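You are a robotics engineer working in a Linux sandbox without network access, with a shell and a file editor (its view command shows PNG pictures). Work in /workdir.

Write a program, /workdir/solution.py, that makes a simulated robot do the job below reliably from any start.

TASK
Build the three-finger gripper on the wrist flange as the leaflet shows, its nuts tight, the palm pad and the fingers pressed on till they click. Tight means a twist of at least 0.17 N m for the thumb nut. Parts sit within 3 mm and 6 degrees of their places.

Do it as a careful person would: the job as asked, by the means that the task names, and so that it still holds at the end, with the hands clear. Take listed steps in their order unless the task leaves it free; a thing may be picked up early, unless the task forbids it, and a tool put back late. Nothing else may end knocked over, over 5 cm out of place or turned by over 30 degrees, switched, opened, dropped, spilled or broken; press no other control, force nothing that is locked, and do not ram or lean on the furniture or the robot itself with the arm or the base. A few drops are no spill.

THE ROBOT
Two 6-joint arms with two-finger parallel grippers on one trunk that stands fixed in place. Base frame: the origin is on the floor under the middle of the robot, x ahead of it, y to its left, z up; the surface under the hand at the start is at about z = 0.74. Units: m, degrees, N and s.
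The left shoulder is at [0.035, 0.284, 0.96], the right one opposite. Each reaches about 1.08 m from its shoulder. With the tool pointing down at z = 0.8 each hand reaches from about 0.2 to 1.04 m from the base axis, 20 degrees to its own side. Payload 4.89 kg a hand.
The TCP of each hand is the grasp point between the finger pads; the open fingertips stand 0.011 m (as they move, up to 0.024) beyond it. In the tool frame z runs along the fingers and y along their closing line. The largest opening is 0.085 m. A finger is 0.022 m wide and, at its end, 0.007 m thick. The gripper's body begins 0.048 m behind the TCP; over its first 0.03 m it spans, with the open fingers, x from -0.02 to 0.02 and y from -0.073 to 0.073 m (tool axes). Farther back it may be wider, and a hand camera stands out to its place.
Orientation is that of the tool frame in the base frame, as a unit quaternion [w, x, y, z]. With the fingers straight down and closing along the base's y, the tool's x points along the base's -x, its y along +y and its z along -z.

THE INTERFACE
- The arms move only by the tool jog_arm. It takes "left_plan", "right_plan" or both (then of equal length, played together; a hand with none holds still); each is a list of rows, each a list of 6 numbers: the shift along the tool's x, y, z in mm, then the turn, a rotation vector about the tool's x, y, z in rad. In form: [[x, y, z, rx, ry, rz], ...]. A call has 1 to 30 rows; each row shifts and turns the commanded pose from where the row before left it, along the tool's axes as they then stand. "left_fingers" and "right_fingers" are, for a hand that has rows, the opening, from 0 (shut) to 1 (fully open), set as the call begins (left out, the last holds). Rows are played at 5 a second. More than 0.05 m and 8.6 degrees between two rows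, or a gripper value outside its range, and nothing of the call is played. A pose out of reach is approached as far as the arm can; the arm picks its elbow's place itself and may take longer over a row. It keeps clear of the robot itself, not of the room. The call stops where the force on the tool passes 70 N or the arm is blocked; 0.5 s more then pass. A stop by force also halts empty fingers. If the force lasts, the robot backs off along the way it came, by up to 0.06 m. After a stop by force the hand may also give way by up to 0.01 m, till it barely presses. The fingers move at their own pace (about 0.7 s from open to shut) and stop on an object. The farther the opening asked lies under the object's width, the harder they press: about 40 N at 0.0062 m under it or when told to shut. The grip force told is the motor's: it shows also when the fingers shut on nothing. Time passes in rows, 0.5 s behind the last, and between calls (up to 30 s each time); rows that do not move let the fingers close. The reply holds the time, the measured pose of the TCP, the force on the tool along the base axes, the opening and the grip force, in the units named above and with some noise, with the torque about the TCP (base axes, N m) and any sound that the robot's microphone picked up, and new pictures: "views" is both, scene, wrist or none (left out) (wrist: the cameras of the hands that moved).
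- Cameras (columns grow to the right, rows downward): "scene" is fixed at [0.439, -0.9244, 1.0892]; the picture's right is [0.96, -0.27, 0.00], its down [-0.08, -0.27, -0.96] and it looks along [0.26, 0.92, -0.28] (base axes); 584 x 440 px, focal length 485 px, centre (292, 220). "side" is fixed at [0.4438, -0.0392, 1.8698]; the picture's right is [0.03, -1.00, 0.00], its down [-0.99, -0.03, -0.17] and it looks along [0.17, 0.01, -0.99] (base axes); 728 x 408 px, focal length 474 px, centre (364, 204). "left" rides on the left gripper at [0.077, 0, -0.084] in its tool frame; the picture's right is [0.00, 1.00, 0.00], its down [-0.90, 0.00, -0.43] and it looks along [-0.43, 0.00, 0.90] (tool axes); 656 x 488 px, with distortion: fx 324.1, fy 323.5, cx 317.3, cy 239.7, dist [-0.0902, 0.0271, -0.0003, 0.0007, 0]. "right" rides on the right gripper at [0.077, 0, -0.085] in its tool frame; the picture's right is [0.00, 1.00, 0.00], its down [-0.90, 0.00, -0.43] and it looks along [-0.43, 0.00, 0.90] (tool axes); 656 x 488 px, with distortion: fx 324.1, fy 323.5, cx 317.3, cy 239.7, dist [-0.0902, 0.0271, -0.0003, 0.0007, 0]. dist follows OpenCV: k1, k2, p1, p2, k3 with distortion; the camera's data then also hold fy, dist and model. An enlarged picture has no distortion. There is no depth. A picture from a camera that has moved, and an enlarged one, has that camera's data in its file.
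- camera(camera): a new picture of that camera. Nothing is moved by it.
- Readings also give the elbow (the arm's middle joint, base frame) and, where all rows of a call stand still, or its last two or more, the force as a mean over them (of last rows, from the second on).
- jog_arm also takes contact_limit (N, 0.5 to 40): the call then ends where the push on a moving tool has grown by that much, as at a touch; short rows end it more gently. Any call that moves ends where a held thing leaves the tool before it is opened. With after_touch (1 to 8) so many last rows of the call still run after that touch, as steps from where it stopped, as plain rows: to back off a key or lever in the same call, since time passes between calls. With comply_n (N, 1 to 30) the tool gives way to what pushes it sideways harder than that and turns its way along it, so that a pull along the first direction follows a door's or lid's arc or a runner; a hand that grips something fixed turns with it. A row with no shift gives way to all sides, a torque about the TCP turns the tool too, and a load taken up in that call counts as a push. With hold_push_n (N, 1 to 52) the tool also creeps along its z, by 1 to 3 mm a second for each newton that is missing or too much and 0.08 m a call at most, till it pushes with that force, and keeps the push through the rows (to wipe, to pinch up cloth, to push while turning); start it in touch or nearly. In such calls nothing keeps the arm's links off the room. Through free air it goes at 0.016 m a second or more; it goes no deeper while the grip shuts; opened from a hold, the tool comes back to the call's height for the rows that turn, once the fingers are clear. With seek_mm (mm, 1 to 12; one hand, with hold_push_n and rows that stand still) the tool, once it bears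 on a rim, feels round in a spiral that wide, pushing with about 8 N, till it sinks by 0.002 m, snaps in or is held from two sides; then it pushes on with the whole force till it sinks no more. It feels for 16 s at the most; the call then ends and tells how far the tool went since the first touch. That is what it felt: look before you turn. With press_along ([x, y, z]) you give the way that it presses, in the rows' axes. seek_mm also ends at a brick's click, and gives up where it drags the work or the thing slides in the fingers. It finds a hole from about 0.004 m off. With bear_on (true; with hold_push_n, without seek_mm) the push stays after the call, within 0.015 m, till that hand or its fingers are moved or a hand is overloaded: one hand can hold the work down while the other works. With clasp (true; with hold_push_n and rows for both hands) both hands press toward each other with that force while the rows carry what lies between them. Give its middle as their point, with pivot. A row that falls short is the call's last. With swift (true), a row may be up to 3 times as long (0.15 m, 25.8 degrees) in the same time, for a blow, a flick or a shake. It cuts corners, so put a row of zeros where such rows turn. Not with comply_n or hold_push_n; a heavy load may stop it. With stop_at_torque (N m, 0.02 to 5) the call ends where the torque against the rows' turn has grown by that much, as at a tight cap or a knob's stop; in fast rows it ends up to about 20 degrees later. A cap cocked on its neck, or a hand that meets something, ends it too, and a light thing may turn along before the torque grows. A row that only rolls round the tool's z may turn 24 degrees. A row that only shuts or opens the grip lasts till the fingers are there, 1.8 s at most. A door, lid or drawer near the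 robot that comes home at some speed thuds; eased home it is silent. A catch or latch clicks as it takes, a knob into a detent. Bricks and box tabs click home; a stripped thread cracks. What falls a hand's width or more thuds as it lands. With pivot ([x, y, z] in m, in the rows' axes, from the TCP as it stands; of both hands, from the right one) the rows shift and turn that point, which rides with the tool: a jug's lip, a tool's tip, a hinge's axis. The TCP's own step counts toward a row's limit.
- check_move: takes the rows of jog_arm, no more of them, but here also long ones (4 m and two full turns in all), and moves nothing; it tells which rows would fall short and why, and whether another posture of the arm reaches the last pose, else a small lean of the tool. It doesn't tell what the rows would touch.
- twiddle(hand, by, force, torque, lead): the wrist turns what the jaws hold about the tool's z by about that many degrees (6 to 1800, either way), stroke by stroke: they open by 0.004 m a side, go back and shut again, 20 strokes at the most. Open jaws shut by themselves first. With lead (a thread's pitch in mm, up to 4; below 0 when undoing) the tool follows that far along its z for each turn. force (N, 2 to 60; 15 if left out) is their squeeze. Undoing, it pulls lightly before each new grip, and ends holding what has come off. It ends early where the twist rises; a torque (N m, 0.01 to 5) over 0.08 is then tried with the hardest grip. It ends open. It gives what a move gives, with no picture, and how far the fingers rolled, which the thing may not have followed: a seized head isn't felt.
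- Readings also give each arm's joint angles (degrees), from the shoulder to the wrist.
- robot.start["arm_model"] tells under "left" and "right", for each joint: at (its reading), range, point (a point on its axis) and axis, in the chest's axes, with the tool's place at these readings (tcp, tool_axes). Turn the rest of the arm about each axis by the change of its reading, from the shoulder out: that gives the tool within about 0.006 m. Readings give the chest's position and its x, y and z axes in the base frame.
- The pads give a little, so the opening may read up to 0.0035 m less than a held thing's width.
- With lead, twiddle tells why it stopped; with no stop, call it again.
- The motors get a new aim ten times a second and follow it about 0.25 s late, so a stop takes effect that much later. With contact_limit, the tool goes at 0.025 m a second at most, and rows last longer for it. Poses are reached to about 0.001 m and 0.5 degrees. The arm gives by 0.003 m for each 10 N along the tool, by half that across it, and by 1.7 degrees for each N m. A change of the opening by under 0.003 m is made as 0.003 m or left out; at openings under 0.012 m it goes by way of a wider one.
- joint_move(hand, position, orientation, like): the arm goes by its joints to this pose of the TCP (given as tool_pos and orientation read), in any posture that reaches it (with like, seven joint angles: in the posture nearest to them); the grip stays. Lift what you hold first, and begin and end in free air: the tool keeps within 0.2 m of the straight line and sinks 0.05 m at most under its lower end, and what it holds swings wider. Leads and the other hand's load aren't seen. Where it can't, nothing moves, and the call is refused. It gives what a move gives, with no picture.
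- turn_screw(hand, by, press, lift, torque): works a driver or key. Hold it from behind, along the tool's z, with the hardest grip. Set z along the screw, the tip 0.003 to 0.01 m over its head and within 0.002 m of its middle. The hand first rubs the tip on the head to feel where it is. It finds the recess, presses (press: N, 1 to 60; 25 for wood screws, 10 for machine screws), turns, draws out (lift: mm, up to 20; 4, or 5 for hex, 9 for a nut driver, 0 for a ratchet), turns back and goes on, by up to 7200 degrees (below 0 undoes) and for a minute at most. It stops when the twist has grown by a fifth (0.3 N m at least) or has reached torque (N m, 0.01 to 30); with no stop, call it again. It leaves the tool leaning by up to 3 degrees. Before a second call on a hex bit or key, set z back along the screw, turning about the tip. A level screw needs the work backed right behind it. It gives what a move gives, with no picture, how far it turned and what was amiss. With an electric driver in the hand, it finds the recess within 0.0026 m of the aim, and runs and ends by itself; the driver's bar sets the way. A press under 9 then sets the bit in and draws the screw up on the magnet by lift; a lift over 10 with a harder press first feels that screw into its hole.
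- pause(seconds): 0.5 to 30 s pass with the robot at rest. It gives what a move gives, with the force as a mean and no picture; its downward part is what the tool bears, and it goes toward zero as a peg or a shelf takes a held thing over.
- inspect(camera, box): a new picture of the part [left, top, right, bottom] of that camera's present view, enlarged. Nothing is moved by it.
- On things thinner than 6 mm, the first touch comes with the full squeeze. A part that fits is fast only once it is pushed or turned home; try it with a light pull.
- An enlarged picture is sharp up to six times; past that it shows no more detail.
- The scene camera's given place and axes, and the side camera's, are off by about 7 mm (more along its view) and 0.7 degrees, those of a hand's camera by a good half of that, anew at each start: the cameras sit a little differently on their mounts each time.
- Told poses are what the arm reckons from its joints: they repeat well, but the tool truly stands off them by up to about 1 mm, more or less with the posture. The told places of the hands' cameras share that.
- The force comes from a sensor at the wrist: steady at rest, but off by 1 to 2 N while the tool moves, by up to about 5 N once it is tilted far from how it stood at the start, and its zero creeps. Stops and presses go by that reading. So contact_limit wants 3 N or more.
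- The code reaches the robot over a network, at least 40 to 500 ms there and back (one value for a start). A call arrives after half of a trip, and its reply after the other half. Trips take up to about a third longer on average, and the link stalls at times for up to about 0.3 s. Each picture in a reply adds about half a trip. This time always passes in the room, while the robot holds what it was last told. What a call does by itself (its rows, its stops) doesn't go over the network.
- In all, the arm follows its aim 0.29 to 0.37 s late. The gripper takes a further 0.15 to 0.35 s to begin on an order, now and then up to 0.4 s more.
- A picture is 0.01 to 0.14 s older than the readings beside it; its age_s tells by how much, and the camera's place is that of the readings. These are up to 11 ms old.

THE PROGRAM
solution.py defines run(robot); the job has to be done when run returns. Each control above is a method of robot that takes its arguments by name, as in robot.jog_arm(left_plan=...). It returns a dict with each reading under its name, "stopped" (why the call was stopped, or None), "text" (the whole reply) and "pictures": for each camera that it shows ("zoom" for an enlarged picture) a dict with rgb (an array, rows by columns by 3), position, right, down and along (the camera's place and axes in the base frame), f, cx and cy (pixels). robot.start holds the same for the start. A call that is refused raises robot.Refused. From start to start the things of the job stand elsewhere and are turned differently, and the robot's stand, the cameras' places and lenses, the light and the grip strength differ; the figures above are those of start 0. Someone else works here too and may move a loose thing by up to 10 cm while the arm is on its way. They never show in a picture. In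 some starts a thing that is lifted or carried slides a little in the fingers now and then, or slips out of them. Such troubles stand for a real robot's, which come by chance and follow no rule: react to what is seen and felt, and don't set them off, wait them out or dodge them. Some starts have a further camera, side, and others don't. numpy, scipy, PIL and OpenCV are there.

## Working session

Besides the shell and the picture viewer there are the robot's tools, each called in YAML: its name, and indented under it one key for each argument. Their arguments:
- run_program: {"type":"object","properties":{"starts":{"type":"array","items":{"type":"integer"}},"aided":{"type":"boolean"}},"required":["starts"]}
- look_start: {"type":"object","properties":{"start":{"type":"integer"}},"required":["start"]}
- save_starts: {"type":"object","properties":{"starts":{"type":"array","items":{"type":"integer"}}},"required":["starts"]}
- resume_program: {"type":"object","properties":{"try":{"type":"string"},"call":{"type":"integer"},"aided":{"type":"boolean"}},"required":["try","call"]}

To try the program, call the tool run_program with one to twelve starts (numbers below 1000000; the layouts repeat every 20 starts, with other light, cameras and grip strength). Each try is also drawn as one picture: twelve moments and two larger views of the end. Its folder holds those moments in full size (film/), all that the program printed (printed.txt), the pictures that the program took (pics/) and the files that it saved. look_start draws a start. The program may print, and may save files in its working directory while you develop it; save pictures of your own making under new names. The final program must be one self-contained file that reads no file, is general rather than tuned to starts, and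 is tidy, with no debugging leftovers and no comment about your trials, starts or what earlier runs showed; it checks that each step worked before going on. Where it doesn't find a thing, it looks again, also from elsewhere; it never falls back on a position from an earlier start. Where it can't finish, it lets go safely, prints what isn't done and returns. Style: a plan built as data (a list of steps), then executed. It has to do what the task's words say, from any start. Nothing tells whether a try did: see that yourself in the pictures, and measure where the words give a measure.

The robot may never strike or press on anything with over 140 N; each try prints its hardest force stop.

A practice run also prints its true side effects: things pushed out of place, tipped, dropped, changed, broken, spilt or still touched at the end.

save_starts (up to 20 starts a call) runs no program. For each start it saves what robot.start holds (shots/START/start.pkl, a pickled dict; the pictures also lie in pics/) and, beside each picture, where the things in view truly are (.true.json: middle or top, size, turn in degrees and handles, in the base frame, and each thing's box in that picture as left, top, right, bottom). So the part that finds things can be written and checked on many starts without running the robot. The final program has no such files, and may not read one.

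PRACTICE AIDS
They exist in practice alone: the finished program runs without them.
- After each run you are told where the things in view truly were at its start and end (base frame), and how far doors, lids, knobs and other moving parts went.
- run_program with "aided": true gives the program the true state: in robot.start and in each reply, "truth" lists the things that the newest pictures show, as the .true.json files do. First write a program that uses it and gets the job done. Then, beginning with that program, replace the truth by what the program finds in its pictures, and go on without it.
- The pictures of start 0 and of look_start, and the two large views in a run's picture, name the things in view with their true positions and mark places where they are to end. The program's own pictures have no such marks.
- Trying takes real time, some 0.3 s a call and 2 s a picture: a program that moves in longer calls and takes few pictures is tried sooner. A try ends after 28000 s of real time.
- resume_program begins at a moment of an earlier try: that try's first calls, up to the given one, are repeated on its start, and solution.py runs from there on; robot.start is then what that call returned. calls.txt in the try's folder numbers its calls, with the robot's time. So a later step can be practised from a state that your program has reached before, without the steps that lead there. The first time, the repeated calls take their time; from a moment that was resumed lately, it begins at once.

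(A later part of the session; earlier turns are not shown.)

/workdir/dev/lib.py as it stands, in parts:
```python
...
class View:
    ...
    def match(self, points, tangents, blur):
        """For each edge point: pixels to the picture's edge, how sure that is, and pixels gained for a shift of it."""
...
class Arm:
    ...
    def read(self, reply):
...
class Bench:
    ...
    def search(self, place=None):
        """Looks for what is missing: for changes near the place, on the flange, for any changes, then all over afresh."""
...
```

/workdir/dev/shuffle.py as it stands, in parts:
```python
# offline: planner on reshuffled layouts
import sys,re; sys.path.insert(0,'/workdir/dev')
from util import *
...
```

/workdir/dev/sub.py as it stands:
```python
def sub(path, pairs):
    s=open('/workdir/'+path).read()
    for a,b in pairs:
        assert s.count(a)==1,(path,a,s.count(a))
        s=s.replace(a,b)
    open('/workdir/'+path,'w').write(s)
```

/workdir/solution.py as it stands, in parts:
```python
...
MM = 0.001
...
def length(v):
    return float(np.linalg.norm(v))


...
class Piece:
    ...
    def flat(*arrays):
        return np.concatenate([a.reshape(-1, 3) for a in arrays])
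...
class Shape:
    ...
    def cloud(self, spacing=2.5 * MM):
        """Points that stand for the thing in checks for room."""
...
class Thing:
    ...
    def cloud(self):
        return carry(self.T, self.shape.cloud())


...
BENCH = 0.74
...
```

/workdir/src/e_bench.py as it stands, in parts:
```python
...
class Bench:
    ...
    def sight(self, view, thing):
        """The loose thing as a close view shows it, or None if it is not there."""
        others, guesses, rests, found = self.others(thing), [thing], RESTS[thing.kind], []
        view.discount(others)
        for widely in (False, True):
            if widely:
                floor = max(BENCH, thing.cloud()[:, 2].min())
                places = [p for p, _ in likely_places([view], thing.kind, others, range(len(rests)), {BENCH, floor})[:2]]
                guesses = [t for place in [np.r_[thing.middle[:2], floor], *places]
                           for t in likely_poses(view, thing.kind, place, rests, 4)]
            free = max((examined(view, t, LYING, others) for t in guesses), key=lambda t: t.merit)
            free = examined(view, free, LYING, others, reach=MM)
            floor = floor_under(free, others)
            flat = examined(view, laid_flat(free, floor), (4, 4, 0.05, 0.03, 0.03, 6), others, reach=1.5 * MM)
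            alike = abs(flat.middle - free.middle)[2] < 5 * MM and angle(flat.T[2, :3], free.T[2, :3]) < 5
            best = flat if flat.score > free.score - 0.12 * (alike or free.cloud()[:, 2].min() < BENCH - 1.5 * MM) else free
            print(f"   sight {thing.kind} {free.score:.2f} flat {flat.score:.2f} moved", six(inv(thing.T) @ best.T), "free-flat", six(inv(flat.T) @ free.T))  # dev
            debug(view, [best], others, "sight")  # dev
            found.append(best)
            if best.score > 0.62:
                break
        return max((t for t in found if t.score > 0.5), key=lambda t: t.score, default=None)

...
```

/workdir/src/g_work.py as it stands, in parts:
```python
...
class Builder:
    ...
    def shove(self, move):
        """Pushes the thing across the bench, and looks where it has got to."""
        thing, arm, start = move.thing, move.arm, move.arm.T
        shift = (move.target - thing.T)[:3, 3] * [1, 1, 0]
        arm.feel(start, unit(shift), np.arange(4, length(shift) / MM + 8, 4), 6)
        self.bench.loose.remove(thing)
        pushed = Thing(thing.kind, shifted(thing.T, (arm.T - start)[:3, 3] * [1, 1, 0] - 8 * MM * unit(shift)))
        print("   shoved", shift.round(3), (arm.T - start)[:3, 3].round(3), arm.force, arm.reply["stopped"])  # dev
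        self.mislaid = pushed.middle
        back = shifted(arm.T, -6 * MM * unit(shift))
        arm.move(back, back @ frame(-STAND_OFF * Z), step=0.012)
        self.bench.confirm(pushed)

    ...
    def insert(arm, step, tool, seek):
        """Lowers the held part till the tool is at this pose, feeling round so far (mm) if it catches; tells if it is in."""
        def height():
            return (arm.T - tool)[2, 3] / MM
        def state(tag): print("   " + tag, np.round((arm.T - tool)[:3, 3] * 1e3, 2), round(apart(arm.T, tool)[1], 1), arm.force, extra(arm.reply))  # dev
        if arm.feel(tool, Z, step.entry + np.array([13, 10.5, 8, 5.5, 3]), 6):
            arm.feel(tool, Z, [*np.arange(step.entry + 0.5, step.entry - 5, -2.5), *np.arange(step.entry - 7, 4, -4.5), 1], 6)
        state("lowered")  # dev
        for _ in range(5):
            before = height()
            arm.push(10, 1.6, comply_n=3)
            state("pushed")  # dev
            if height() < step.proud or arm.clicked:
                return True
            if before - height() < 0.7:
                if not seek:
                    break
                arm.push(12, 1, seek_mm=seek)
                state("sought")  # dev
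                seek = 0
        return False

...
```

```bash
cd /workdir && grep -h -A2 "shoved" runs/030_start*/log.txt | grep -v "^--" | grep -E "shoved|sight" | cut -c1-150 | head -70; grep -c shoved runs/030_start*/log.txt; grep -h "searching" runs/030_start*/log.txt
```

```text
[67]    shoved [0.038 0.01  0.   ] [ 0.042  0.012 -0.001] [ 0.5 -3.6 -0.1] None
[70]    sight servo 0.53 flat 0.83 moved 0.0 -2.6 -0.0 0.0 0.0 -10.1 free-flat -0.2 0.2 0.0 0.0 0.3 4.3
[99]    shoved [-0.01  -0.039  0.   ] [-0.012 -0.046 -0.   ] [-0.2  0.7 -0.1] None
[102]    sight sleeve 0.86 flat 0.82 moved -1.2 -0.9 -0.0 0.0 -0.0 5.0 free-flat 0.2 -0.2 -2.6 -0.1 0.4 -4.4
[131]    shoved [ 0.028 -0.028  0.   ] [ 0.031 -0.031 -0.   ] [ 0.2 -2.3 -0.2] None
[134]    sight sleeve 0.09 flat 0.08 moved -3.3 0.9 0.0 0.0 0.0 -4.6 free-flat 1.2 0.4 -0.7 2.3 -0.9 -0.6
[134]    sight sleeve 0.84 flat 0.82 moved -7.2 6.5 0.0 0.0 0.0 5.6 free-flat 0.2 -0.2 -2.1 -0.4 0.2 -2.8
[163]    shoved [0.001 0.077 0.   ] [ 0.     0.084 -0.001] [ 0.7 -2.3  0.2] None
[166]    sight sleeve 0.84 flat 0.82 moved -0.1 -0.6 -0.0 -0.0 -0.0 -0.9 free-flat 0.2 -0.3 -2.5 -0.3 0.4 -5.0
[228]    shoved [ 0.04  -0.069  0.   ] [ 0.041 -0.073  0.001] [-1.6  2.5  2.7] None
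[231]    sight cam 0.17 flat 0.18 moved -0.1 1.7 -0.0 0.0 0.0 -9.7 free-flat 0.1 -0.1 -0.8 0.6 0.5 0.9
[231]    sight cam 0.86 flat 0.84 moved -3.2 10.3 0.0 0.0 -0.0 -0.4 free-flat -0.1 -0.0 0.7 -0.0 0.1 0.1
[262]    shoved [ 0.035 -0.021 -0.   ] [ 0.041 -0.024 -0.001] [-0.6 -0.3  0.1] None
[265]    sight slider 0.13 flat 0.13 moved 2.5 -3.4 -2.3 0.0 -2.1 3.0 free-flat -1.0 1.0 0.8 0.6 2.9 -2.6
[265]    sight slider 0.84 flat 0.83 moved 15.3 -6.7 -4.6 0.0 5.2 -7.5 free-flat -0.0 -0.4 1.1 0.3 -0.1 0.0
[295]    shoved [ 0.035  0.02  -0.   ] [0.04  0.025 0.   ] [-0.7 -1.2  2.5] None
[298]    sight slider 0.13 flat 0.14 moved 4.9 0.7 0.4 -0.0 -4.8 6.9 free-flat -0.6 -0.3 -0.4 -2.1 -2.7 -5.9
[298]    sight slider 0.82 flat 0.82 moved 4.3 6.3 4.3 0.0 9.8 -14.2 free-flat -0.0 -0.1 0.3 0.5 0.2 0.3
[327]    shoved [ 0.039 -0.01  -0.   ] [ 0.047 -0.013  0.001] [-0.4  0.4  0.3] None
[330]    sight slider 0.69 flat 0.85 moved -7.4 0.8 0.6 -0.0 4.0 -5.7 free-flat -0.5 -0.3 0.5 0.6 3.0 2.7
[382]    shoved [0.011 0.038 0.   ] [ 0.011  0.043 -0.   ] [-0.2 -1.6  1.6] None
[385]    sight cover 0.98 flat 0.97 moved -5.6 0.9 -0.0 0.0 0.0 0.4 free-flat -0.0 -0.0 -0.4 -0.1 0.0 -0.0
[414]    shoved [ 0.04  -0.069 -0.   ] [ 0.044 -0.076  0.002] [-0.6  0.4  0.6] None
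[417]    sight nut 0.76 flat 0.74 moved 0.0 -3.0 -0.0 0.0 -0.0 -5.2 free-flat -0.4 -0.5 -1.8 -0.8 2.0 -6.7
[448]    shoved [ 0.02  -0.035  0.   ] [ 0.024 -0.041  0.001] [0.2 2.2 2.5] None
[451]    sight nut 0.81 flat 0.74 moved 0.3 -0.5 0.0 -0.0 -0.0 4.9 free-flat 2.4 -0.6 -1.6 -1.4 -6.9 -1.8
[509]    shoved [-0.01   0.038  0.   ] [-0.011  0.043  0.   ] [0.  0.1 0.4] None
[512]    sight pad 0.93 flat 0.92 moved 1.0 -6.1 -0.0 -0.0 -0.0 -3.4 free-flat 0.3 0.0 -0.5 0.0 -1.0 1.6
[544]    shoved [-0.038  0.011  0.   ] [-0.042  0.012 -0.001] [0.3 0.6 0.3] None
[547]    sight finger 0.15 flat 0.18 moved 2.2 -0.4 3.6 -2.0 -2.7 -21.3 free-flat -1.6 2.0 -1.6 6.3 0.7 18.1
[547]    sight finger 0.84 flat 0.83 moved 4.8 -1.5 20.9 -2.9 -7.6 -21.3 free-flat -0.0 0.8 0.1 0.2 -0.0 0.7
[688]    shoved [ 0.034 -0.02   0.   ] [ 0.039 -0.023  0.   ] [ 0.3  0.5 -0.5] None
[691]    sight finger 0.12 flat 0.15 moved 0.5 -0.1 2.1 0.0 -0.9 -0.0 free-flat 0.0 -0.7 -0.4 -2.3 0.1 -2.0
[691]    sight finger 0.83 flat 0.80 moved 15.0 -0.6 20.5 0.0 -18.0 -0.6 free-flat -0.1 0.1 0.1 0.3 0.0 1.0
[76]    shoved [-0.035 -0.02  -0.   ] [-0.041 -0.024 -0.   ] [ 0.8 -0.1 -0.6] None
[79]    sight servo 0.40 flat 0.39 moved -2.9 0.5 -0.0 -0.0 0.0 0.1 free-flat -1.1 0.9 2.0 2.7 5.6 1.0
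[79]    sight servo 0.80 flat 0.83 moved -8.7 0.3 -0.0 -0.0 -0.0 0.3 free-flat -0.9 1.1 1.3 2.2 2.1 0.1
[109]    shoved [ 0.    -0.117  0.   ] [ 0.    -0.124 -0.001] [1.6 0.2 0.1] None
[112]    sight sleeve 0.82 flat 0.81 moved -0.3 0.6 -0.0 0.0 0.0 -3.2 free-flat 0.2 -0.2 -1.6 -0.5 0.1 -4.5
[166]    shoved [0.055 0.056 0.   ] [ 0.06   0.059 -0.002] [-0.6 -0.6 -0.6] None
[169]    sight sleeve 0.85 flat 0.82 moved 0.7 0.4 -0.0 -0.0 0.0 -11.1 free-flat 0.3 -0.1 -2.6 -0.4 0.2 1.2
[198]    shoved [ 0.011 -0.038  0.   ] [ 0.012 -0.043  0.001] [1.7 0.4 1.2] None
[201]    sight guide 0.34 flat 0.76 moved -1.2 7.4 0.0 0.0 -0.0 -1.0 free-flat 0.8 -1.8 -0.3 6.7 -0.1 0.3
[230]    shoved [0.031 0.115 0.   ] [0.011 0.042 0.   ] [-1.5 -0.4 -1.3] stopped in row 13 (left hand): the force on the tool changed by as much as wa
[233]    sight cam 0.08 flat 0.08 moved 0.5 -2.8 -0.0 -0.0 -0.0 1.1 free-flat 0.2 0.4 -0.4 -2.5 -2.4 -0.1
[233]    sight cam 0.88 flat 0.85 moved 1.9 -21.3 0.0 -0.0 0.0 120.5 free-flat 0.1 0.1 0.9 0.1 0.2 0.2
[262]    shoved [-0.02   0.077  0.   ] [-0.021  0.082  0.001] [-0.2 -2.5  1.9] None
[265]    sight slider 0.24 flat 0.24 moved -1.4 -2.9 -2.0 -0.0 -0.4 0.6 free-flat 0.2 -1.6 2.6 -2.9 -1.3 -1.7
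[265]    sight slider 0.80 flat 0.79 moved 1.0 -4.9 -3.4 -0.0 -8.8 12.8 free-flat -0.1 -0.6 1.0 0.4 -0.3 -0.3
[294]    shoved [ 0.068  0.041 -0.   ] [0.072 0.044 0.   ] [-1.9 -0.4 -0.8] None
[297]    sight slider 0.10 flat 0.10 moved 0.3 1.6 1.1 0.0 -0.9 1.4 free-flat 0.1 0.2 -0.4 0.6 -0.5 0.0
[297]    sight slider 0.72 flat 0.70 moved -0.5 17.0 8.7 36.3 18.7 -28.7 free-flat -0.3 0.0 2.1 -0.6 0.3 -0.2
[327]    shoved [-0.028  0.029  0.   ] [-0.034  0.033  0.   ] [-0.5 -0.2 -0.8] None
[330]    sight slider 0.15 flat 0.15 moved -0.8 -1.7 -1.2 0.0 -0.8 1.2 free-flat -0.0 0.2 0.2 0.0 0.6 -0.1
[330]    sight slider 0.79 flat 0.77 moved -2.8 -9.8 -6.7 0.0 9.5 -13.7 free-flat -0.1 -0.6 1.4 0.4 -0.3 -0.2
[360]    shoved [ 0.027 -0.029  0.   ] [ 0.031 -0.032  0.001] [-0.4  0.4  2.1] None
[363]    sight cover 0.98 flat 0.98 moved -3.6 7.6 0.0 -0.0 -0.0 1.5 free-flat 0.0 -0.0 -0.1 0.1 -0.1 0.0
[392]    shoved [0.029 0.029 0.   ] [0.012 0.012 0.   ] [-0.4 -0.2 -1. ] stopped in row 7 (right hand): the force on the tool changed by as much as wa
[395]    sight nut 0.74 flat 0.76 moved 0.0 -0.1 -0.0 -0.0 -0.0 -6.8 free-flat 1.2 -1.3 -1.5 -4.5 -2.9 6.7
[426]    shoved [0.038 0.01  0.   ] [0.033 0.008 0.   ] [ 0.3 -0.4  1.2] stopped in row 11 (right hand): the force on the tool changed by as much as w
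[429]    sight nut 0.82 flat 0.71 moved -3.7 2.2 -0.0 -0.0 -0.0 -11.1 free-flat 2.3 0.4 -3.5 0.2 -5.9 8.9
[460]    shoved [-0.009  0.038  0.   ] [-0.001  0.003  0.   ] [-0.9  0.2 -0.5] stopped in row 3 (right hand): the force on the tool changed by as much
[463]    sight nut 0.24 flat 0.32 moved -1.3 3.2 -0.0 -0.0 -0.0 -3.4 free-flat 0.5 -2.4 -0.9 -5.7 -2.3 1.1
[463]    sight nut 0.81 flat 0.73 moved -0.1 4.2 -0.0 -0.0 -0.0 -17.1 free-flat 2.3 0.5 -2.1 1.0 -6.7 4.7
[502]    shoved [-0.021  0.077  0.   ] [-0.022  0.081  0.   ] [-0.7 -0.5 -1.3] None
[505]    sight pad 0.91 flat 0.91 moved 2.1 -5.4 0.0 -0.0 -0.0 -4.1 free-flat 0.2 0.1 0.2 0.4 -0.9 0.3
[537]    shoved [ 0.104 -0.06  -0.   ] [ 0.107 -0.063  0.001] [-0.4  0.  -0.5] None
[540]    sight finger 0.14 flat 0.15 moved 0.1 -0.1 3.3 -0.0 -1.0 -0.0 free-flat 0.1 2.4 -0.5 1.3 0.3 -1.9
[540]    sight finger 0.81 flat 0.81 moved 20.1 -0.3 8.5 -0.0 -14.2 -0.4 free-flat 0.0 0.3 -0.1 -0.4 -0.0 0.6
[592]    shoved [0.035 0.02  0.   ] [0.038 0.023 0.   ] [-0.8 -0.2  0.1] None
runs/030_start0/log.txt:14
runs/030_start3/log.txt:16
runs/030_start6/log.txt:16
runs/030_start9/log.txt:16
[630]    searching {'finger': 1} search_changes [0.67       0.265      0.75016925] cpu 151
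[435]    searching {'nut': 1} search_changes [ 0.6032 -0.1241  0.8518] cpu 117
```

```bash
cd /workdir && grep -n -B6 -A40 "nut: it slipped" runs/030_start6/log.txt | cut -c1-220; grep -n -B8 -A8 "no longer" runs/030_start0/log.txt | cut -c1-200
```

```text
179-[416]    sight nut 0.87 flat 0.86 moved 0.3 0.2 0.0 0.0 -0.0 -9.7 free-flat -0.0 0.0 0.1 0.2 -0.1 0.9
180-[420]    shoved [ 0.034 -0.02  -0.   ] [ 0.038 -0.022  0.   ] [-1.2  0.2  0.1] None
181-[423]    sight nut 0.85 flat 0.78 moved -4.4 2.7 -0.0 -0.0 -0.0 2.8 free-flat 1.7 -0.1 -0.9 -0.2 -5.1 0.3
182-[423] nut: right builds=True shoves=False tilt 0/0 w 24 at [ 0.456 -0.359  0.749] up 1.0 t 793.3
183-[427]    sight nut 0.85 flat 0.85 moved -0.1 -0.1 0.0 0.0 0.0 -1.2 free-flat -0.2 0.0 0.1 0.1 0.5 0.4
184-[432]    at grasp -0.3 0.0 -0.2 0.2 -0.1 0.1 gap 0.024 [-0.4 -0.6  0.7] 30.2
185:[435] nut: it slipped out of the jaws
186-[435]    searching {'nut': 1} search_changes [ 0.6032 -0.1241  0.8518] cpu 117
187-[441]    found nut [([0.577, -0.163, 0.757], 0.87)]
188-[441]    kept s088
189-[443]    sight nut 0.82 flat 0.80 moved 0.5 0.4 0.6 2.8 -1.6 -3.5 free-flat 1.5 0.3 -1.5 0.9 -4.4 2.9
190-[443] nut: right builds=True shoves=False tilt 0/0 w 24 at [ 0.578 -0.163  0.758] up 1.0 t 829.6
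191-[447]    sight nut 0.86 flat 0.85 moved -0.1 -0.8 0.4 -0.0 0.0 -3.0 free-flat 0.0 0.5 -1.5 -0.6 0.3 0.3
192-[452]    at grasp 0.3 0.0 -0.4 0.3 0.2 -0.2 gap 0.0236 [-0.09 -0.03  0.46] 29.7
193-[455]    load 0.80 0.80 -0.5 -0.0 2.1 -0.2 0.1 -0.3  0.0236
194-[456]    stack 0.75 [-0.86  1.13 -0.66]
195-[458]    lowered [ 0.2  -0.65  8.6 ] 0.3 [-1.9 -0.1  1.7] stopped in row 4 (right hand): the force on the tool changed by as much as was asked; the commanded pose now lies on the row's line, as far along as the tool 
196-[459]    pushed [ 0.2  -0.65  8.6 ] 0.3 [-3.33 -1.19  8.83] 
197-[463]    load 0.77 0.77 -0.3 0.0 0.4 0.0 0.1 -0.3  0.0236
198-[464]    stack 0.78 [-0.56  1.14 -0.37]
199-[466]    lowered [ 0.26 -0.47  8.27] 0.2 [-0.4 -0.9  1.8] stopped in row 4 (right hand): the force on the tool changed by as much as was asked; the commanded pose now lies on the row's line, as far along as the tool 
200-[467]    pushed [ 0.26 -0.47  8.27] 0.2 [-2.11 -1.61  8.72] 
201-[468]    sought [-0.14 -0.67  7.87] 1.4 [-0.74 -1.23  8.79] the right tool went since the first touch: [-0.0004, -0.0002, -0.0004] | stopped in row 5 (right hand): it sank and bears again, or is held from two sides; 
202-[469]    pushed [-0.24 -0.67  7.87] 1.5 [-1.22 -0.84  8.72] 
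203-[470]    twiddled [-0.5 -0.8 36.5] fingers rolled: 1030.0 | strokes: 7
204-[471]    twiddled [ 0.  -0.1 33.8] fingers rolled: 900.0 | strokes: 6
205-[472]    twiddled [-0.3 -0.6 33.3] fingers rolled: 260.0 | strokes: 4 | stopped: the twist at the wrist rose to the torque asked for
206-[476]    stack 0.75 [-0.61  1.09 -0.59]
207-[476]    built 0.77 0.3 0.6 0.2 -0.0 -0.0 0.3 high 0.78 0.3 -0.0 1.3 -0.4 -0.1 0.2 True
208-[476]    FORCED nut True
209-[476] nut: right builds=False shoves=True tilt 40/40 w 0 at [ 0.9   -0.3    0.748] up 1.0 t 1040.8
210-[480]    sight nut 0.94 flat 0.91 moved -0.8 -0.2 1.5 -0.1 1.2 -1.1 free-flat 0.2 0.1 -1.1 0.3 -0.6 1.4
211-[484]    shoved [-0.039 -0.069 -0.   ] [-0.042 -0.072 -0.   ] [0.2 2.  1.3] None
212-[487]    sight nut 0.83 flat 0.71 moved 2.3 -0.8 -4.1 -1.3 -7.0 5.1 free-flat 2.8 -0.4 -4.1 -1.2 -7.0 6.1
213-[487] nut: right builds=True shoves=False tilt 7/0 w 24 at [ 0.863 -0.366  0.745] up 0.99 t 1066.3
214-[491]    sight nut 0.80 flat 0.81 moved -2.4 0.6 4.4 1.8 6.9 3.2 free-flat -0.2 0.1 0.1 0.2 0.4 -0.6
215-[491] nut: right builds=True shoves=False tilt 0/0 w 24 at [ 0.861 -0.366  0.749] up 1.0 t 1073.4
216-[495]    sight nut 0.83 flat 0.83 moved 0.1 -0.0 -0.0 0.0 -0.0 3.1 free-flat 0.1 0.0 -0.5 0.5 0.3 -0.4
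217-[500]    at grasp 0.8 0.4 0.5 0.2 -0.4 0.3 gap 0.024 [-0.52 -0.13  0.4 ] 30.2
218-[503]    load 0.78 0.78 -0.3 -0.0 0.7 -0.2 0.4 -0.2  0.024
219-[504]    stack 0.72 [-0.32  0.74 -0.65]
220-[506]    lowered [0.38 0.03 8.43] 0.4 [-0.5 -0.2  0.9] stopped in row 4 (right hand): the force on the tool changed by as much as was asked; the commanded pose now lies on the row's line, as far along as the tool got
221-[507]    pushed [0.28 0.03 8.33] 0.4 [-1.91 -1.46  8.94] 
222-[511]    load 0.80 0.80 -0.0 0.0 0.3 -0.1 0.2 -0.4  0.024
223-[512]    stack 0.76 [-0.54  1.05 -0.69]
224-[514]    lowered [ 0.12 -0.11  8.36] 0.4 [ 0.  -0.5  1.1] stopped in row 3 (right hand): the force on the tool changed by as much as was asked; the commanded pose now lies on the row's line, as far along as the tool 
225-[515]    pushed [ 0.12 -0.11  8.36] 0.4 [-1.72 -1.55  8.71] 
269-[619]    pressed 14 -0.1 [-1.15  0.02 13.12] 
270-[620]    pressed 17 -0.8 [-0.95  0.27 15.9 ] heard: snap
271-[625]    stack 0.73 [-0.31  0.08 -0.13]
272-[625]    built 0.75 -1.0 0.1 -0.1 -0.0 -0.0 -0.3 high 0.64 0.4 -0.0 0.6 -0.1 -1.2 -0.3 True
273-[625]    FORCED finger True
274-[625] finger: left builds=False shoves=True tilt 20/20 w 0 at [0.67  0.265 0.75 ] up -0.03 t 1730.6
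275-[630]    sight finger 0.03 flat 0.03 moved 3.2 -0.1 4.1 0.0 -7.2 -0.2 free-flat -0.7 -0.3 0.0 -0.3 1.2 0.7
276-[630]    sight finger 0.20 flat 0.15 moved -8.2 -0.7 20.8 -0.0 22.2 0.7 free-flat -4.6 -2.3 0.7 -3.5 5.2 -0.3
277:[630] finger: it is no longer where it was
278-[630]    searching {'finger': 1} search_changes [0.67       0.265      0.75016925] cpu 151
279-[636]    found finger [([0.588, 0.308, 0.751], 0.73)]
280-[636]    kept s124
281-[638]    sight finger 0.82 flat 0.83 moved 0.2 0.4 -0.1 -0.2 -0.0 -1.1 free-flat -0.0 -2.4 -0.3 -4.4 0.0 -0.2
282-[638] finger: right builds=False shoves=False tilt 47/45 w 21 at [ 0.53  -0.279  0.75 ] up -0.03 t 1630.5
283-[643]    sight finger 0.82 flat 0.82 moved 0.3 -0.1 -0.1 -0.3 -0.1 -0.5 free-flat -0.0 1.1 -0.3 0.6 0.1 -0.3
284-[648]    at grasp -0.0 -0.3 0.2 -0.3 0.2 0.1 gap 0.0205 [-0.06  2.22  1.84] 39.9
285-[651]    load 0.67 0.74 0.2 0.0 0.1 0.5 -7.0 -0.2 SLID 0.0205
```

```bash
cd /workdir && sed -n 226,300p runs/030_start6/log.txt | cut -c1-200; grep -h "stopped in" runs/030_start*/log.txt | grep shoved | cut -c1-120; grep -B3 "shoved.*stopped in" runs/030_start3/log.txt | grep shoves= | cut -c1-150
```

```text
[516]    sought [-0.18 -0.31  8.06] 1.6 [-0.46 -1.    8.13] the right tool went since the first touch: [-0.0003, -0.0003, -0.0003] | stopped in row 5 (right hand): it sank and bears again, or is held 
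[517]    pushed [-0.18 -0.31  8.06] 1.6 [-2.12 -1.38  8.77] 
[518]    twiddled [-0.1 -0.2 34.7] fingers rolled: 1070.0 | strokes: 7
[519]    twiddled [-0.1 -0.2 31.2] fingers rolled: 900.0 | strokes: 6
[520]    twiddled [-0.2 -0.1 30.4] fingers rolled: 208.0 | strokes: 5 | stopped: the twist at the wrist rose to the torque asked for
[524]    stack 0.77 [-0.31  0.66 -0.72]
[524]    built 0.75 0.3 -0.4 0.2 -0.0 -0.0 -0.0 high 0.76 0.2 0.1 1.1 0.1 -0.2 -0.3 True
[524]    FORCED finger True
[524] finger: right builds=False shoves=True tilt 0/0 w 0 at [ 0.653 -0.349  0.75 ] up -0.02 t 1295.3
[528]    sight finger 0.88 flat 0.87 moved -0.1 -1.0 0.1 -0.8 0.2 -1.6 free-flat 0.4 0.8 -0.6 0.1 -0.1 -0.5
[532]    shoved [ 0.057  0.057 -0.   ] [ 0.062  0.062 -0.   ] [-0.9 -0.3  0.1] None
[535]    sight finger 0.29 flat 0.27 moved -7.6 -0.1 4.0 -0.0 4.5 0.1 free-flat 1.1 2.6 1.0 6.3 -0.9 -0.8
[535]    sight finger 0.79 flat 0.78 moved -16.1 -0.2 5.3 -0.0 11.7 0.4 free-flat 0.0 -1.0 -0.2 -3.0 -0.4 1.5
[537]    sight nut 0.83 flat 0.75 moved -2.6 2.4 9.2 7.0 6.2 4.2 free-flat 2.8 -0.3 -5.0 -1.0 -6.6 0.6
[537] nut: there is no way to take it
[537] nut: right builds=True shoves=False tilt 0/0 w 24 at [ 0.665 -0.419  0.749] up 1.0 t 1378.5
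[541]    sight nut 0.81 flat 0.81 moved 0.4 -0.1 0.0 0.0 0.0 -3.1 free-flat -0.2 0.1 0.3 0.1 0.2 -0.3
[546]    at grasp -0.1 0.2 0.1 0.2 -0.0 0.3 gap 0.024 [-0.25 -0.4   0.15] 29.9
[549]    load 0.80 0.80 0.2 -0.0 0.6 -0.2 -0.0 0.2  0.024
[550]    stack 0.71 [-0.26  0.68 -0.87]
[552]    lowered [0.42 0.2  8.51] 0.3 [-1.2  0.2  1.7] stopped in row 4 (right hand): the force on the tool changed by as much as was asked; the commanded pose now lies on the row's line, as far along
[553]    pushed [0.42 0.2  8.51] 0.3 [-2.5  -0.98  8.95] 
[557]    load 0.74 0.74 -0.0 0.0 0.2 -0.2 -0.1 0.6  0.0236
[558]    stack 0.71 [-0.3   0.91 -0.75]
[560]    lowered [ 0.03 -0.11  8.62] 0.2 [-0.4  0.1  0.7] stopped in row 3 (right hand): the force on the tool changed by as much as was asked; the commanded pose now lies on the row's line, as far al
[561]    pushed [ 0.03 -0.11  8.62] 0.1 [-2.27 -1.49  8.75] 
[562]    sought [-0.27 -0.41  8.32] 1.2 [-0.8  -1.07  8.27] the right tool went since the first touch: [-0.0003, -0.0003, -0.0003] | stopped in row 5 (right hand): it sank and bears again, or is held 
[563]    pushed [-0.27 -0.41  8.32] 1.2 [-2.64 -2.08  9.36] 
[567]    load 0.79 0.79 -0.2 -0.0 0.1 0.0 0.4 0.1  0.0236
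[568]    stack 0.71 [-0.4   0.87 -0.69]
[570]    lowered [0.19 0.19 8.43] 0.4 [-0.4 -0.3  0.3] stopped in row 4 (right hand): the force on the tool changed by as much as was asked; the commanded pose now lies on the row's line, as far along
[571]    pushed [0.19 0.19 8.43] 0.4 [-2.16 -1.58  8.65] 
[572]    sought [ 0.09 -0.01  8.13] 0.8 [-0.69 -0.88  8.62] the right tool went since the first touch: [-0.0001, -0.0002, -0.0003] | stopped in row 5 (right hand): it sank and bears again, or is held 
[573]    pushed [ 0.09 -0.01  8.03] 0.8 [-1.88 -0.68  8.69] 
[574]    twiddled [ 0.6 -0.1 35.1] fingers rolled: 1130.0 | strokes: 7
[575]    twiddled [-0.8 -0.1 32.8] fingers rolled: 900.0 | strokes: 6
[576]    twiddled [-0.2 -0.3 32.9] fingers rolled: 135.0 | strokes: 3 | stopped: the twist at the wrist rose to the torque asked for
[580]    stack 0.71 [-0.18  0.48 -0.76]
[580]    built 0.77 -0.3 -0.2 0.3 -0.0 0.0 0.1 high 0.79 0.4 -0.1 1.8 -0.2 -0.1 0.3 True
[580]    FORCED pad True
[580] pad: right builds=False shoves=True tilt 0/0 w 0 at [ 0.75  -0.35   0.746] up 1.0 t 1599.2
[584]    sight pad 0.89 flat 0.87 moved -0.3 0.2 1.4 1.0 1.8 -3.0 free-flat 1.1 -0.6 -1.6 -0.5 -0.5 0.8
[588]    shoved [ 0.035 -0.02  -0.   ] [ 0.041 -0.024 -0.001] [-0.4  0.7  0.3] None
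[591]    sight pad 0.96 flat 0.95 moved -4.5 2.7 0.0 -0.0 -0.0 4.5 free-flat 0.3 0.1 -0.6 0.6 -1.4 -0.9
[591] pad: right builds=True shoves=False tilt 0/0 w 31 at [ 0.779 -0.367  0.747] up 1.0 t 1620.4
[595]    sight pad 0.64 flat 0.75 moved -0.2 0.2 -0.0 0.0 0.0 0.1 free-flat 0.5 -0.0 0.7 0.4 -8.4 -0.1
[600]    at grasp 0.3 -0.4 -0.1 -0.3 -0.2 -0.1 gap 0.0304 [-0.08  0.44  0.26] 29.8
[603]    load 0.85 0.85 -1.4 0.0 0.5 0.2 -0.2 -0.1  0.0304
[604]    stack 0.75 [-0.21  1.11 -0.94]
[604]    base 0.88 0.0 -0.0 -0.0 0.0 -0.0 -0.1
[606]    lowered [-0.1  -0.2   1.15] 0.3 [ 0.2 -0.7  0.6] 
[607]    pushed [-0.1   0.    0.75] 0.2 [-1.06 -0.82  9.02] 
[608]    pressed 14 -0.1 [-1.12 -0.81 13.31] 
[609]    pressed 17 -0.2 [-1.14 -0.83 16.47] 
[610]    pressed 20 -1.4 [-3.34 -2.11 19.23] heard: snap
[615]    stack 0.76 [-0.52  0.86 -0.77]
[615]    built 0.72 -0.2 -0.0 -0.1 0.0 -0.0 -0.0 high 0.73 -0.1 -0.0 0.0 0.1 -0.7 0.0 True
[615]    FORCED finger True
[615] finger: right builds=False shoves=True tilt 0/0 w 0 at [ 0.469 -0.099  0.75 ] up -0.03 t 1659.5
[619]    sight finger 0.76 flat 0.77 moved -0.8 0.0 -1.1 -0.0 0.1 0.0 free-flat -0.4 0.6 0.6 -0.2 0.9 -1.6
[623]    shoved [ 0.04  -0.011 -0.   ] [ 0.046 -0.012 -0.   ] [-0.7 -0.7 -0.1] None
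[626]    sight finger 0.83 flat 0.82 moved -4.5 0.1 -4.7 -0.0 -0.8 -0.0 free-flat -0.1 -0.1 -0.0 -0.4 0.1 0.5
[626] finger: right builds=False shoves=False tilt 2/2 w 21 at [ 0.501 -0.104  0.75 ] up -0.03 t 1678.2
[630]    sight finger 0.82 flat 0.79 moved 0.4 0.0 -0.4 0.0 -0.1 -0.0 free-flat 0.1 1.8 0.9 0.7 -0.1 0.5
[635]    at grasp -0.0 0.1 0.2 0.5 -0.1 -0.2 gap 0.0204 [ 0.09 -0.74  0.49] 30.0
[638]    load 0.77 0.77 -1.3 -1.1 1.0 -0.6 -0.7 1.6  0.0204
[640]    down -0.2 0.2 0.8 0.2 0.1 -0.1 [0.5 0.3 0.9]
[643] finger: left builds=False shoves=False tilt 47/45 w 21 at [0.495 0.165 0.75 ] up -0.03 t 738.2
[648]    sight finger 0.85 flat 0.85 moved 0.3 0.0 -0.9 0.0 0.1 0.0 free-flat 0.0 -0.2 0.1 -0.0 -0.0 -0.4
[653]    at grasp -0.5 0.4 -0.2 -0.0 -0.5 -0.0 gap 0.0204 [ 0.09 -1.43  2.96] 29.2
[656]    load 0.76 0.76 -0.5 -0.1 0.7 1.1 -0.6 0.1  0.02
[658]    down -0.1 0.1 0.2 0.1 -0.2 0.2 [0.7 3.5 2.9]
[661] finger: left builds=True shoves=False tilt 0/0 w 18 at [0.495 0.165 0.78 ] up 1.0 t 1739.2
[665]    sight finger 0.88 flat 0.88 moved 0.3 -1.4 -0.0 -0.0 -0.0 0.6 free-flat 0.1 -0.0 -0.5 -0.1 0.0 0.1
[670]    at grasp 0.3 -0.4 0.1 0.2 -0.1 -0.1 gap 0.018 [ 0.86 -0.12  0.34] 29.5
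[230]    shoved [0.031 0.115 0.   ] [0.011 0.042 0.   ] [-1.5 -0.4 -1.3] stopped in row 13 (left hand): the force on the
[392]    shoved [0.029 0.029 0.   ] [0.012 0.012 0.   ] [-0.4 -0.2 -1. ] stopped in row 7 (right hand): the force on the
[426]    shoved [0.038 0.01  0.   ] [0.033 0.008 0.   ] [ 0.3 -0.4  1.2] stopped in row 11 (right hand): the force on th
[460]    shoved [-0.009  0.038  0.   ] [-0.001  0.003  0.   ] [-0.9  0.2 -0.5] stopped in row 3 (right hand): the force 
[112]    shoved [-0.06  -0.104 -0.   ] [-0.054 -0.095 -0.001] [0.2 0.7 0. ] stopped in row 30 (left hand): the force on 
[112]    shoved [ 0.011 -0.038 -0.   ] [ 0.002 -0.006  0.001] [0.3 0.7 1.2] stopped in row 4 (left hand): the force on t
[176]    shoved [ 0.021 -0.081  0.   ] [ 0.011 -0.04   0.   ] [0.  1.7 1.5] stopped in row 12 (left hand): the force on 
[222] cam: left builds=False shoves=True tilt 40/40 w 0 at [0.451 0.328 0.749] up 1.0 t 423.2
[384] nut: right builds=False shoves=True tilt 0/0 w 0 at [ 0.436 -0.064  0.751] up 1.0 t 704.6
[418] nut: right builds=False shoves=True tilt 40/40 w 0 at [ 0.784 -0.17   0.75 ] up 1.0 t 917.1
[452] nut: right builds=False shoves=True tilt 0/0 w 0 at [ 0.448 -0.179  0.749] up 0.99 t 1139.3
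```

```bash
cd /workdir && cat > /tmp/nuts.py <<'EOF'
import glob,re,numpy as np
rows=[]
for f in sorted(glob.glob('/workdir/runs/0[23]*_start*/log.txt')):
    run=f.split('/')[-2]
    if int(run[:3])<25: continue
    L=open(f).read().split('\n'); cur=None; seq=[]
    for l in L:
        m=re.match(r'\[\d+\] (\w+): (left|right) builds',l)
        if m:
            if cur=='nut' and seq: rows.append((run,seq))
            cur=m.group(1); seq=[]
        if cur=='nut':
            m=re.search(r'(pushed|sought) \[([^\]]*)\]',l)
            if m: seq.append((m.group(1)[0],float(m.group(2).split()[2])))
            m=re.search(r'twiddled \[([^\]]*)\] fingers rolled: ([\d.]+)',l)
            if m: seq.append(('t',float(m.group(1).split()[2]),float(m.group(2))))
first=[s[0][1] for r,s in rows if s and s[0][0]=='p']
print(len(first),np.histogram(first,np.arange(6,10.1,.25)))
for r,s in rows:
    if s[0][1]>8.0: print(r,' '.join(f'{x[0]}{x[1]}'+(f'/{x[2]:.0f}' if len(x)>2 else '') for x in s))
EOF
python /tmp/nuts.py
```

```text
95 (array([ 0,  0,  0,  0,  0,  2,  7, 27, 25, 18, 14,  1,  0,  0,  0,  0]), array([ 6.  ,  6.25,  6.5 ,  6.75,  7.  ,  7.25,  7.5 ,  7.75,  8.  ,
        8.25,  8.5 ,  8.75,  9.  ,  9.25,  9.5 ,  9.75, 10.  ]))
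025_start60 p8.31 p7.72 t35.2/1090 t32.4/900 t31.1/186
025_start61 p8.19 t32.3/1070 t28.1/900 t27.6/201
025_start61 p8.25 p8.12 t35.2/1050 t32.0/900 t31.6/226
025_start62 p8.04 t34.5/1080 t31.7/900 t31.5/200
025_start63 p8.53 p8.33 s6.73 p6.73 t33.0/1110 t28.8/900 t27.6/140
025_start63 p8.2 t36.2/1030 t33.7/900 t33.5/259
025_start63 p8.34 p8.26 s7.46 p7.46 t34.6/1100 t31.6/900 t30.5/140
025_start64 p8.53 p8.15 t38.4/1020 t36.8/900 t36.4/265
025_start64 p8.34 p8.23 s7.83 p7.83 t36.1/1080 t33.8/900 t33.2/202
025_start64 p8.46 p8.62 s8.22 p8.22 p8.09 t34.8/1120 t32.4/900 t32.1/181
025_start65 p8.01 t35.1/1040 t32.9/910 t32.0/227
025_start65 p8.19 t35.0/1010 t32.3/900 t31.8/284
025_start66 p8.07 t35.1/1030 t32.8/900 t32.6/253
025_start66 p8.24 p8.12 t36.5/1070 t34.0/900 t33.5/227
025_start66 p8.56 p8.4 s8.1 p8.1 t34.8/1100 t32.6/900 t31.6/361
025_start67 p8.52 p8.14 t34.8/1100 t33.0/900 t32.5/140
025_start67 p8.3 p8.24 s7.34 p7.34 t35.4/1000 t31.9/900 t30.2/292
025_start68 p8.22 p8.54 s8.54 p8.44 p7.92 t35.2/1150 t32.6/900 t32.4/127
025_start69 p8.33 p7.87 t35.2/1080 t34.2/900 t33.7/205
027_start42 p8.37 p8.35 s8.25 p8.25 p8.07 t35.0/1090 t32.0/910 t32.4/185
027_start42 p8.42 p8.36 s8.26 p8.26 p7.87 t35.2/1140 t34.1/900 t33.9/126
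027_start45 p8.64 p8.47 s7.77 p7.77 t35.4/1090 t32.0/900 t31.2/227
027_start48 p8.11 t34.6/1050 t32.6/900 t32.8/225
027_start48 p8.64 p8.74 s8.64 p8.54 p8.01 t35.6/1100 t33.5/900 t32.9/140
027_start52 p8.03 t36.3/1040 t34.3/900 t34.2/232
027_start55 p12.08 p8.69 s8.49 p8.39 p8.24 s7.74 p7.74 t39.1/970 t36.8/900 t36.3/302
027_start55 p8.1 t36.2/1030 t34.9/900 t35.1/251
027_start57 p8.57 p8.17 t35.7/1080 t32.7/900 t31.7/202
027_start58 p8.16
027_start59 p8.57 p7.62
029_start70 p8.48 p8.32 s8.12 p8.12 t34.8/1070 t32.6/900 t31.9/200
029_start71 p8.5 p8.24 s8.04 p8.04 t34.9/1100 t31.2/900 t30.3/227
029_start71 p8.37 p8.21 s7.81 p7.81 t34.9/1020 t33.3/900 t33.2/257
029_start71 p8.55 p8.42 s8.22 p8.22 p8.3 s7.8 p7.8 t35.6/1150 t33.3/900 t32.8/208
029_start72 p8.87 p8.27 s8.27 p8.27 p8.06 t40.1/980 t38.1/900 t37.4/278
029_start72 p8.35 p8.19 t33.4/1080 t29.8/900 t27.9/191
029_start72 p8.07 t35.4/990 t33.6/900 t32.9/278
029_start73 p8.26 p7.89 t34.5/1030 t30.6/900 t30.3/228
029_start74 p8.28 p7.99 t34.3/1110 t31.8/900 t31.3/371
029_start76 p8.52 p8.16 t35.5/1090 t33.5/900 t33.4/181
029_start76 p8.24 p8.33 s8.33 p8.23 p8.22 s8.02 p8.02 t34.6/1160 t33.0/900 t33.3/103
029_start77 p8.02 t34.4/1030 t32.3/900 t31.4/254
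029_start77 p8.04 t35.8/1020 t34.0/910 t33.8/259
029_start78 p8.04 t38.1/1030 t35.9/900 t35.6/252
029_start78 p8.06 t34.6/1020 t32.9/900 t33.0/252
029_start79 p8.29 p7.97 t35.4/1100 t35.0/900 t34.7/185
029_start79 p8.43 p8.12 t34.7/1050 t31.5/900 t30.9/225
029_start79 p8.04 t35.8/970 t33.0/900 t32.7/308
030_start3 p8.03 t35.9/1020 t33.3/900 t33.1/251
030_start3 p8.51 p8.15 t35.9/1090 t33.7/900 t33.5/181
030_start6 p8.6 p8.27 s7.87 p7.87 t36.5/1030 t33.8/900 t33.3/260
030_start6 p8.33 p8.36 s8.06 p8.06 t34.7/1070 t31.2/900 t30.4/208
030_start6 p8.51 p8.62 s8.32 p8.32 p8.43 s8.13 p8.03 t35.1/1130 t32.8/900 t32.9/135
030_start9 p8.13 t35.2/1030 t33.0/900 t32.5/252
030_start9 p8.28 p8.24 s8.04 p8.04 t35.1/1040 t33.2/900 t33.3/226
```

```bash
cd /workdir && cat > /tmp/nuts2.py <<'EOF'
import glob,re,numpy as np
for f in sorted(glob.glob('/workdir/runs/0[012]*_start*/log.txt')):
    run=f.split('/')[-2]
    if int(run[:3])>=25: continue
    L=open(f).read().split('\n'); cur=None; seq=[]; rows=[]
    for l in L+['[0] x: left builds']:
        m=re.match(r'\[\d+\] (\w+): (left|right) builds',l)
        if m:
            if cur=='nut' and seq: rows.append(seq)
            cur=m.group(1); seq=[]
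        if cur=='nut':
            m=re.search(r'(pushed|sought) \[([^\]]*)\]',l)
            if m: seq.append((m.group(1)[0],float(m.group(2).split()[2])))
            m=re.search(r'twiddled \[([^\]]*)\] fingers rolled: ([\d.]+)',l)
            if m: seq.append(('t',float(m.group(2))))
            m=re.match(r'\[\d+\] nut: (it.*|the.*)',l)
            if m: seq.append(('!',m.group(1)))
    for s in rows:
        k=[i for i,x in enumerate(s) if x[0]=='t']
        if k and k[0] and (s[k[0]-1][1]>8.2 or len(k)!=3 or s[-1][0]=='!'): print(run,' '.join(f'{x[0]}{x[1]}' for x in s))
EOF
python /tmp/nuts2.py; grep -n "proud" /tmp/src_v0*/h_plan.py
```

```text
022_start55 p7.86 t1070.0 t900.0 t200.0 !there is no way to take it
/tmp/src_v020/h_plan.py:16:    *3 * [Step("nut", "flange", round_the_axis(STUD_CIRCLE, 78.7, 60), entry=9.3, fastening="screw", proud=8.2)],
/tmp/src_v020/h_plan.py:17:    Step("pad", "cover", [(0, 0, 12.4, 0)], entry=8.2, fastening="press", proud=3.5),
/tmp/src_v020/h_plan.py:18:    *3 * [Step("finger", "slider", [(0, 0, 19.8, 0)], entry=12.3, fastening="press", proud=5)],
/tmp/src_v022/h_plan.py:16:    *3 * [Step("nut", "flange", round_the_axis(STUD_CIRCLE, 78.7, 60), entry=9.3, fastening="screw", proud=8.2)],
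/tmp/src_v022/h_plan.py:17:    Step("pad", "cover", [(0, 0, 12.4, 0)], entry=8.2, fastening="press", proud=3.5),
/tmp/src_v022/h_plan.py:18:    *3 * [Step("finger", "slider", [(0, 0, 19.8, 0)], entry=12.3, fastening="press", proud=5)],
/tmp/src_v026/h_plan.py:16:    *3 * [Step("nut", "flange", round_the_axis(STUD_CIRCLE, 78.7, 60), entry=9.3, fastening="screw", proud=8.2)],
/tmp/src_v026/h_plan.py:17:    Step("pad", "cover", [(0, 0, 12.4, 0)], entry=8.2, fastening="press", proud=3.5),
/tmp/src_v026/h_plan.py:18:    *3 * [Step("finger", "slider", [(0, 0, 19.8, 0)], entry=12.3, fastening="press", proud=5)],
/tmp/src_v029/h_plan.py:16:    *3 * [Step("nut", "flange", round_the_axis(STUD_CIRCLE, 78.7, 60), entry=9.3, fastening="screw", proud=8.2)],
/tmp/src_v029/h_plan.py:17:    Step("pad", "cover", [(0, 0, 12.4, 0)], entry=8.2, fastening="press", proud=3.5),
/tmp/src_v029/h_plan.py:18:    *3 * [Step("finger", "slider", [(0, 0, 19.8, 0)], entry=12.3, fastening="press", proud=5, berth=125)],
/tmp/src_v030pre/h_plan.py:16:    *3 * [Step("nut", "flange", round_the_axis(STUD_CIRCLE, 78.7, 60), entry=9.3, fastening="screw", proud=8.2)],
/tmp/src_v030pre/h_plan.py:17:    Step("pad", "cover", [(0, 0, 12.4, 0)], entry=8.2, fastening="press", proud=3.5),
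/tmp/src_v030pre/h_plan.py:18:    *3 * [Step("finger", "slider", [(0, 0, 19.8, 0)], entry=12.3, fastening="press", proud=5, berth=125)],
```

```bash
cd /workdir && cat > /tmp/e.py <<'EOF'
import sys; sys.path.insert(0,'/workdir/dev')
from sub import sub
sub('src/h_plan.py',[("proud=8.2","proud=8.4")])
sub('src/g_work.py',[
("""        state("lowered")  # dev
        for _ in range(5):
""","""        state("lowered")  # dev
        proud = step.proud
        for _ in range(5):
"""),
("if height() < step.proud or arm.clicked:","if height() < proud or arm.clicked:"),
("""                seek = 0
""","""                seek, proud = 0, proud + 0.5        # centred by feel, the part is judged less strictly by its height
"""),
("length(shift) / MM + 8, 4), 6)","length(shift) / MM + 8, 4), 9)"),
])
sub('src/e_bench.py',[
("""            best = flat if flat.score > free.score - 0.12 * (alike or free.cloud()[:, 2].min() < BENCH - 1.5 * MM) else free
""","""            sunk = (BENCH - free.cloud()[:, 2].min()) // (1.5 * MM)
            best = flat if flat.score > free.score - 0.12 * np.clip(sunk, alike, 2) else free
""")])
EOF
python /tmp/e.py && python -c "
import numpy as np
print(np.clip(-3.0,np.bool_(True),2),np.clip(-3.0,False,2),np.clip(5.0,np.bool_(False),2))" && dev/build.sh dev/harness.py && python -c "import ast;ast.parse(open('solution.py').read())" && awk 'length>128' src/*.py | grep -v '# dev$'; cp -r src /tmp/src_v031
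```

```text
1.0 0.0 2.0
            high = max((examined(view, Thing(step.kind, shifted(there.T, z * MM * Z)), (0.5, 0.5, 2, 2, 2, 3), stack, reach=2 * MM)
```

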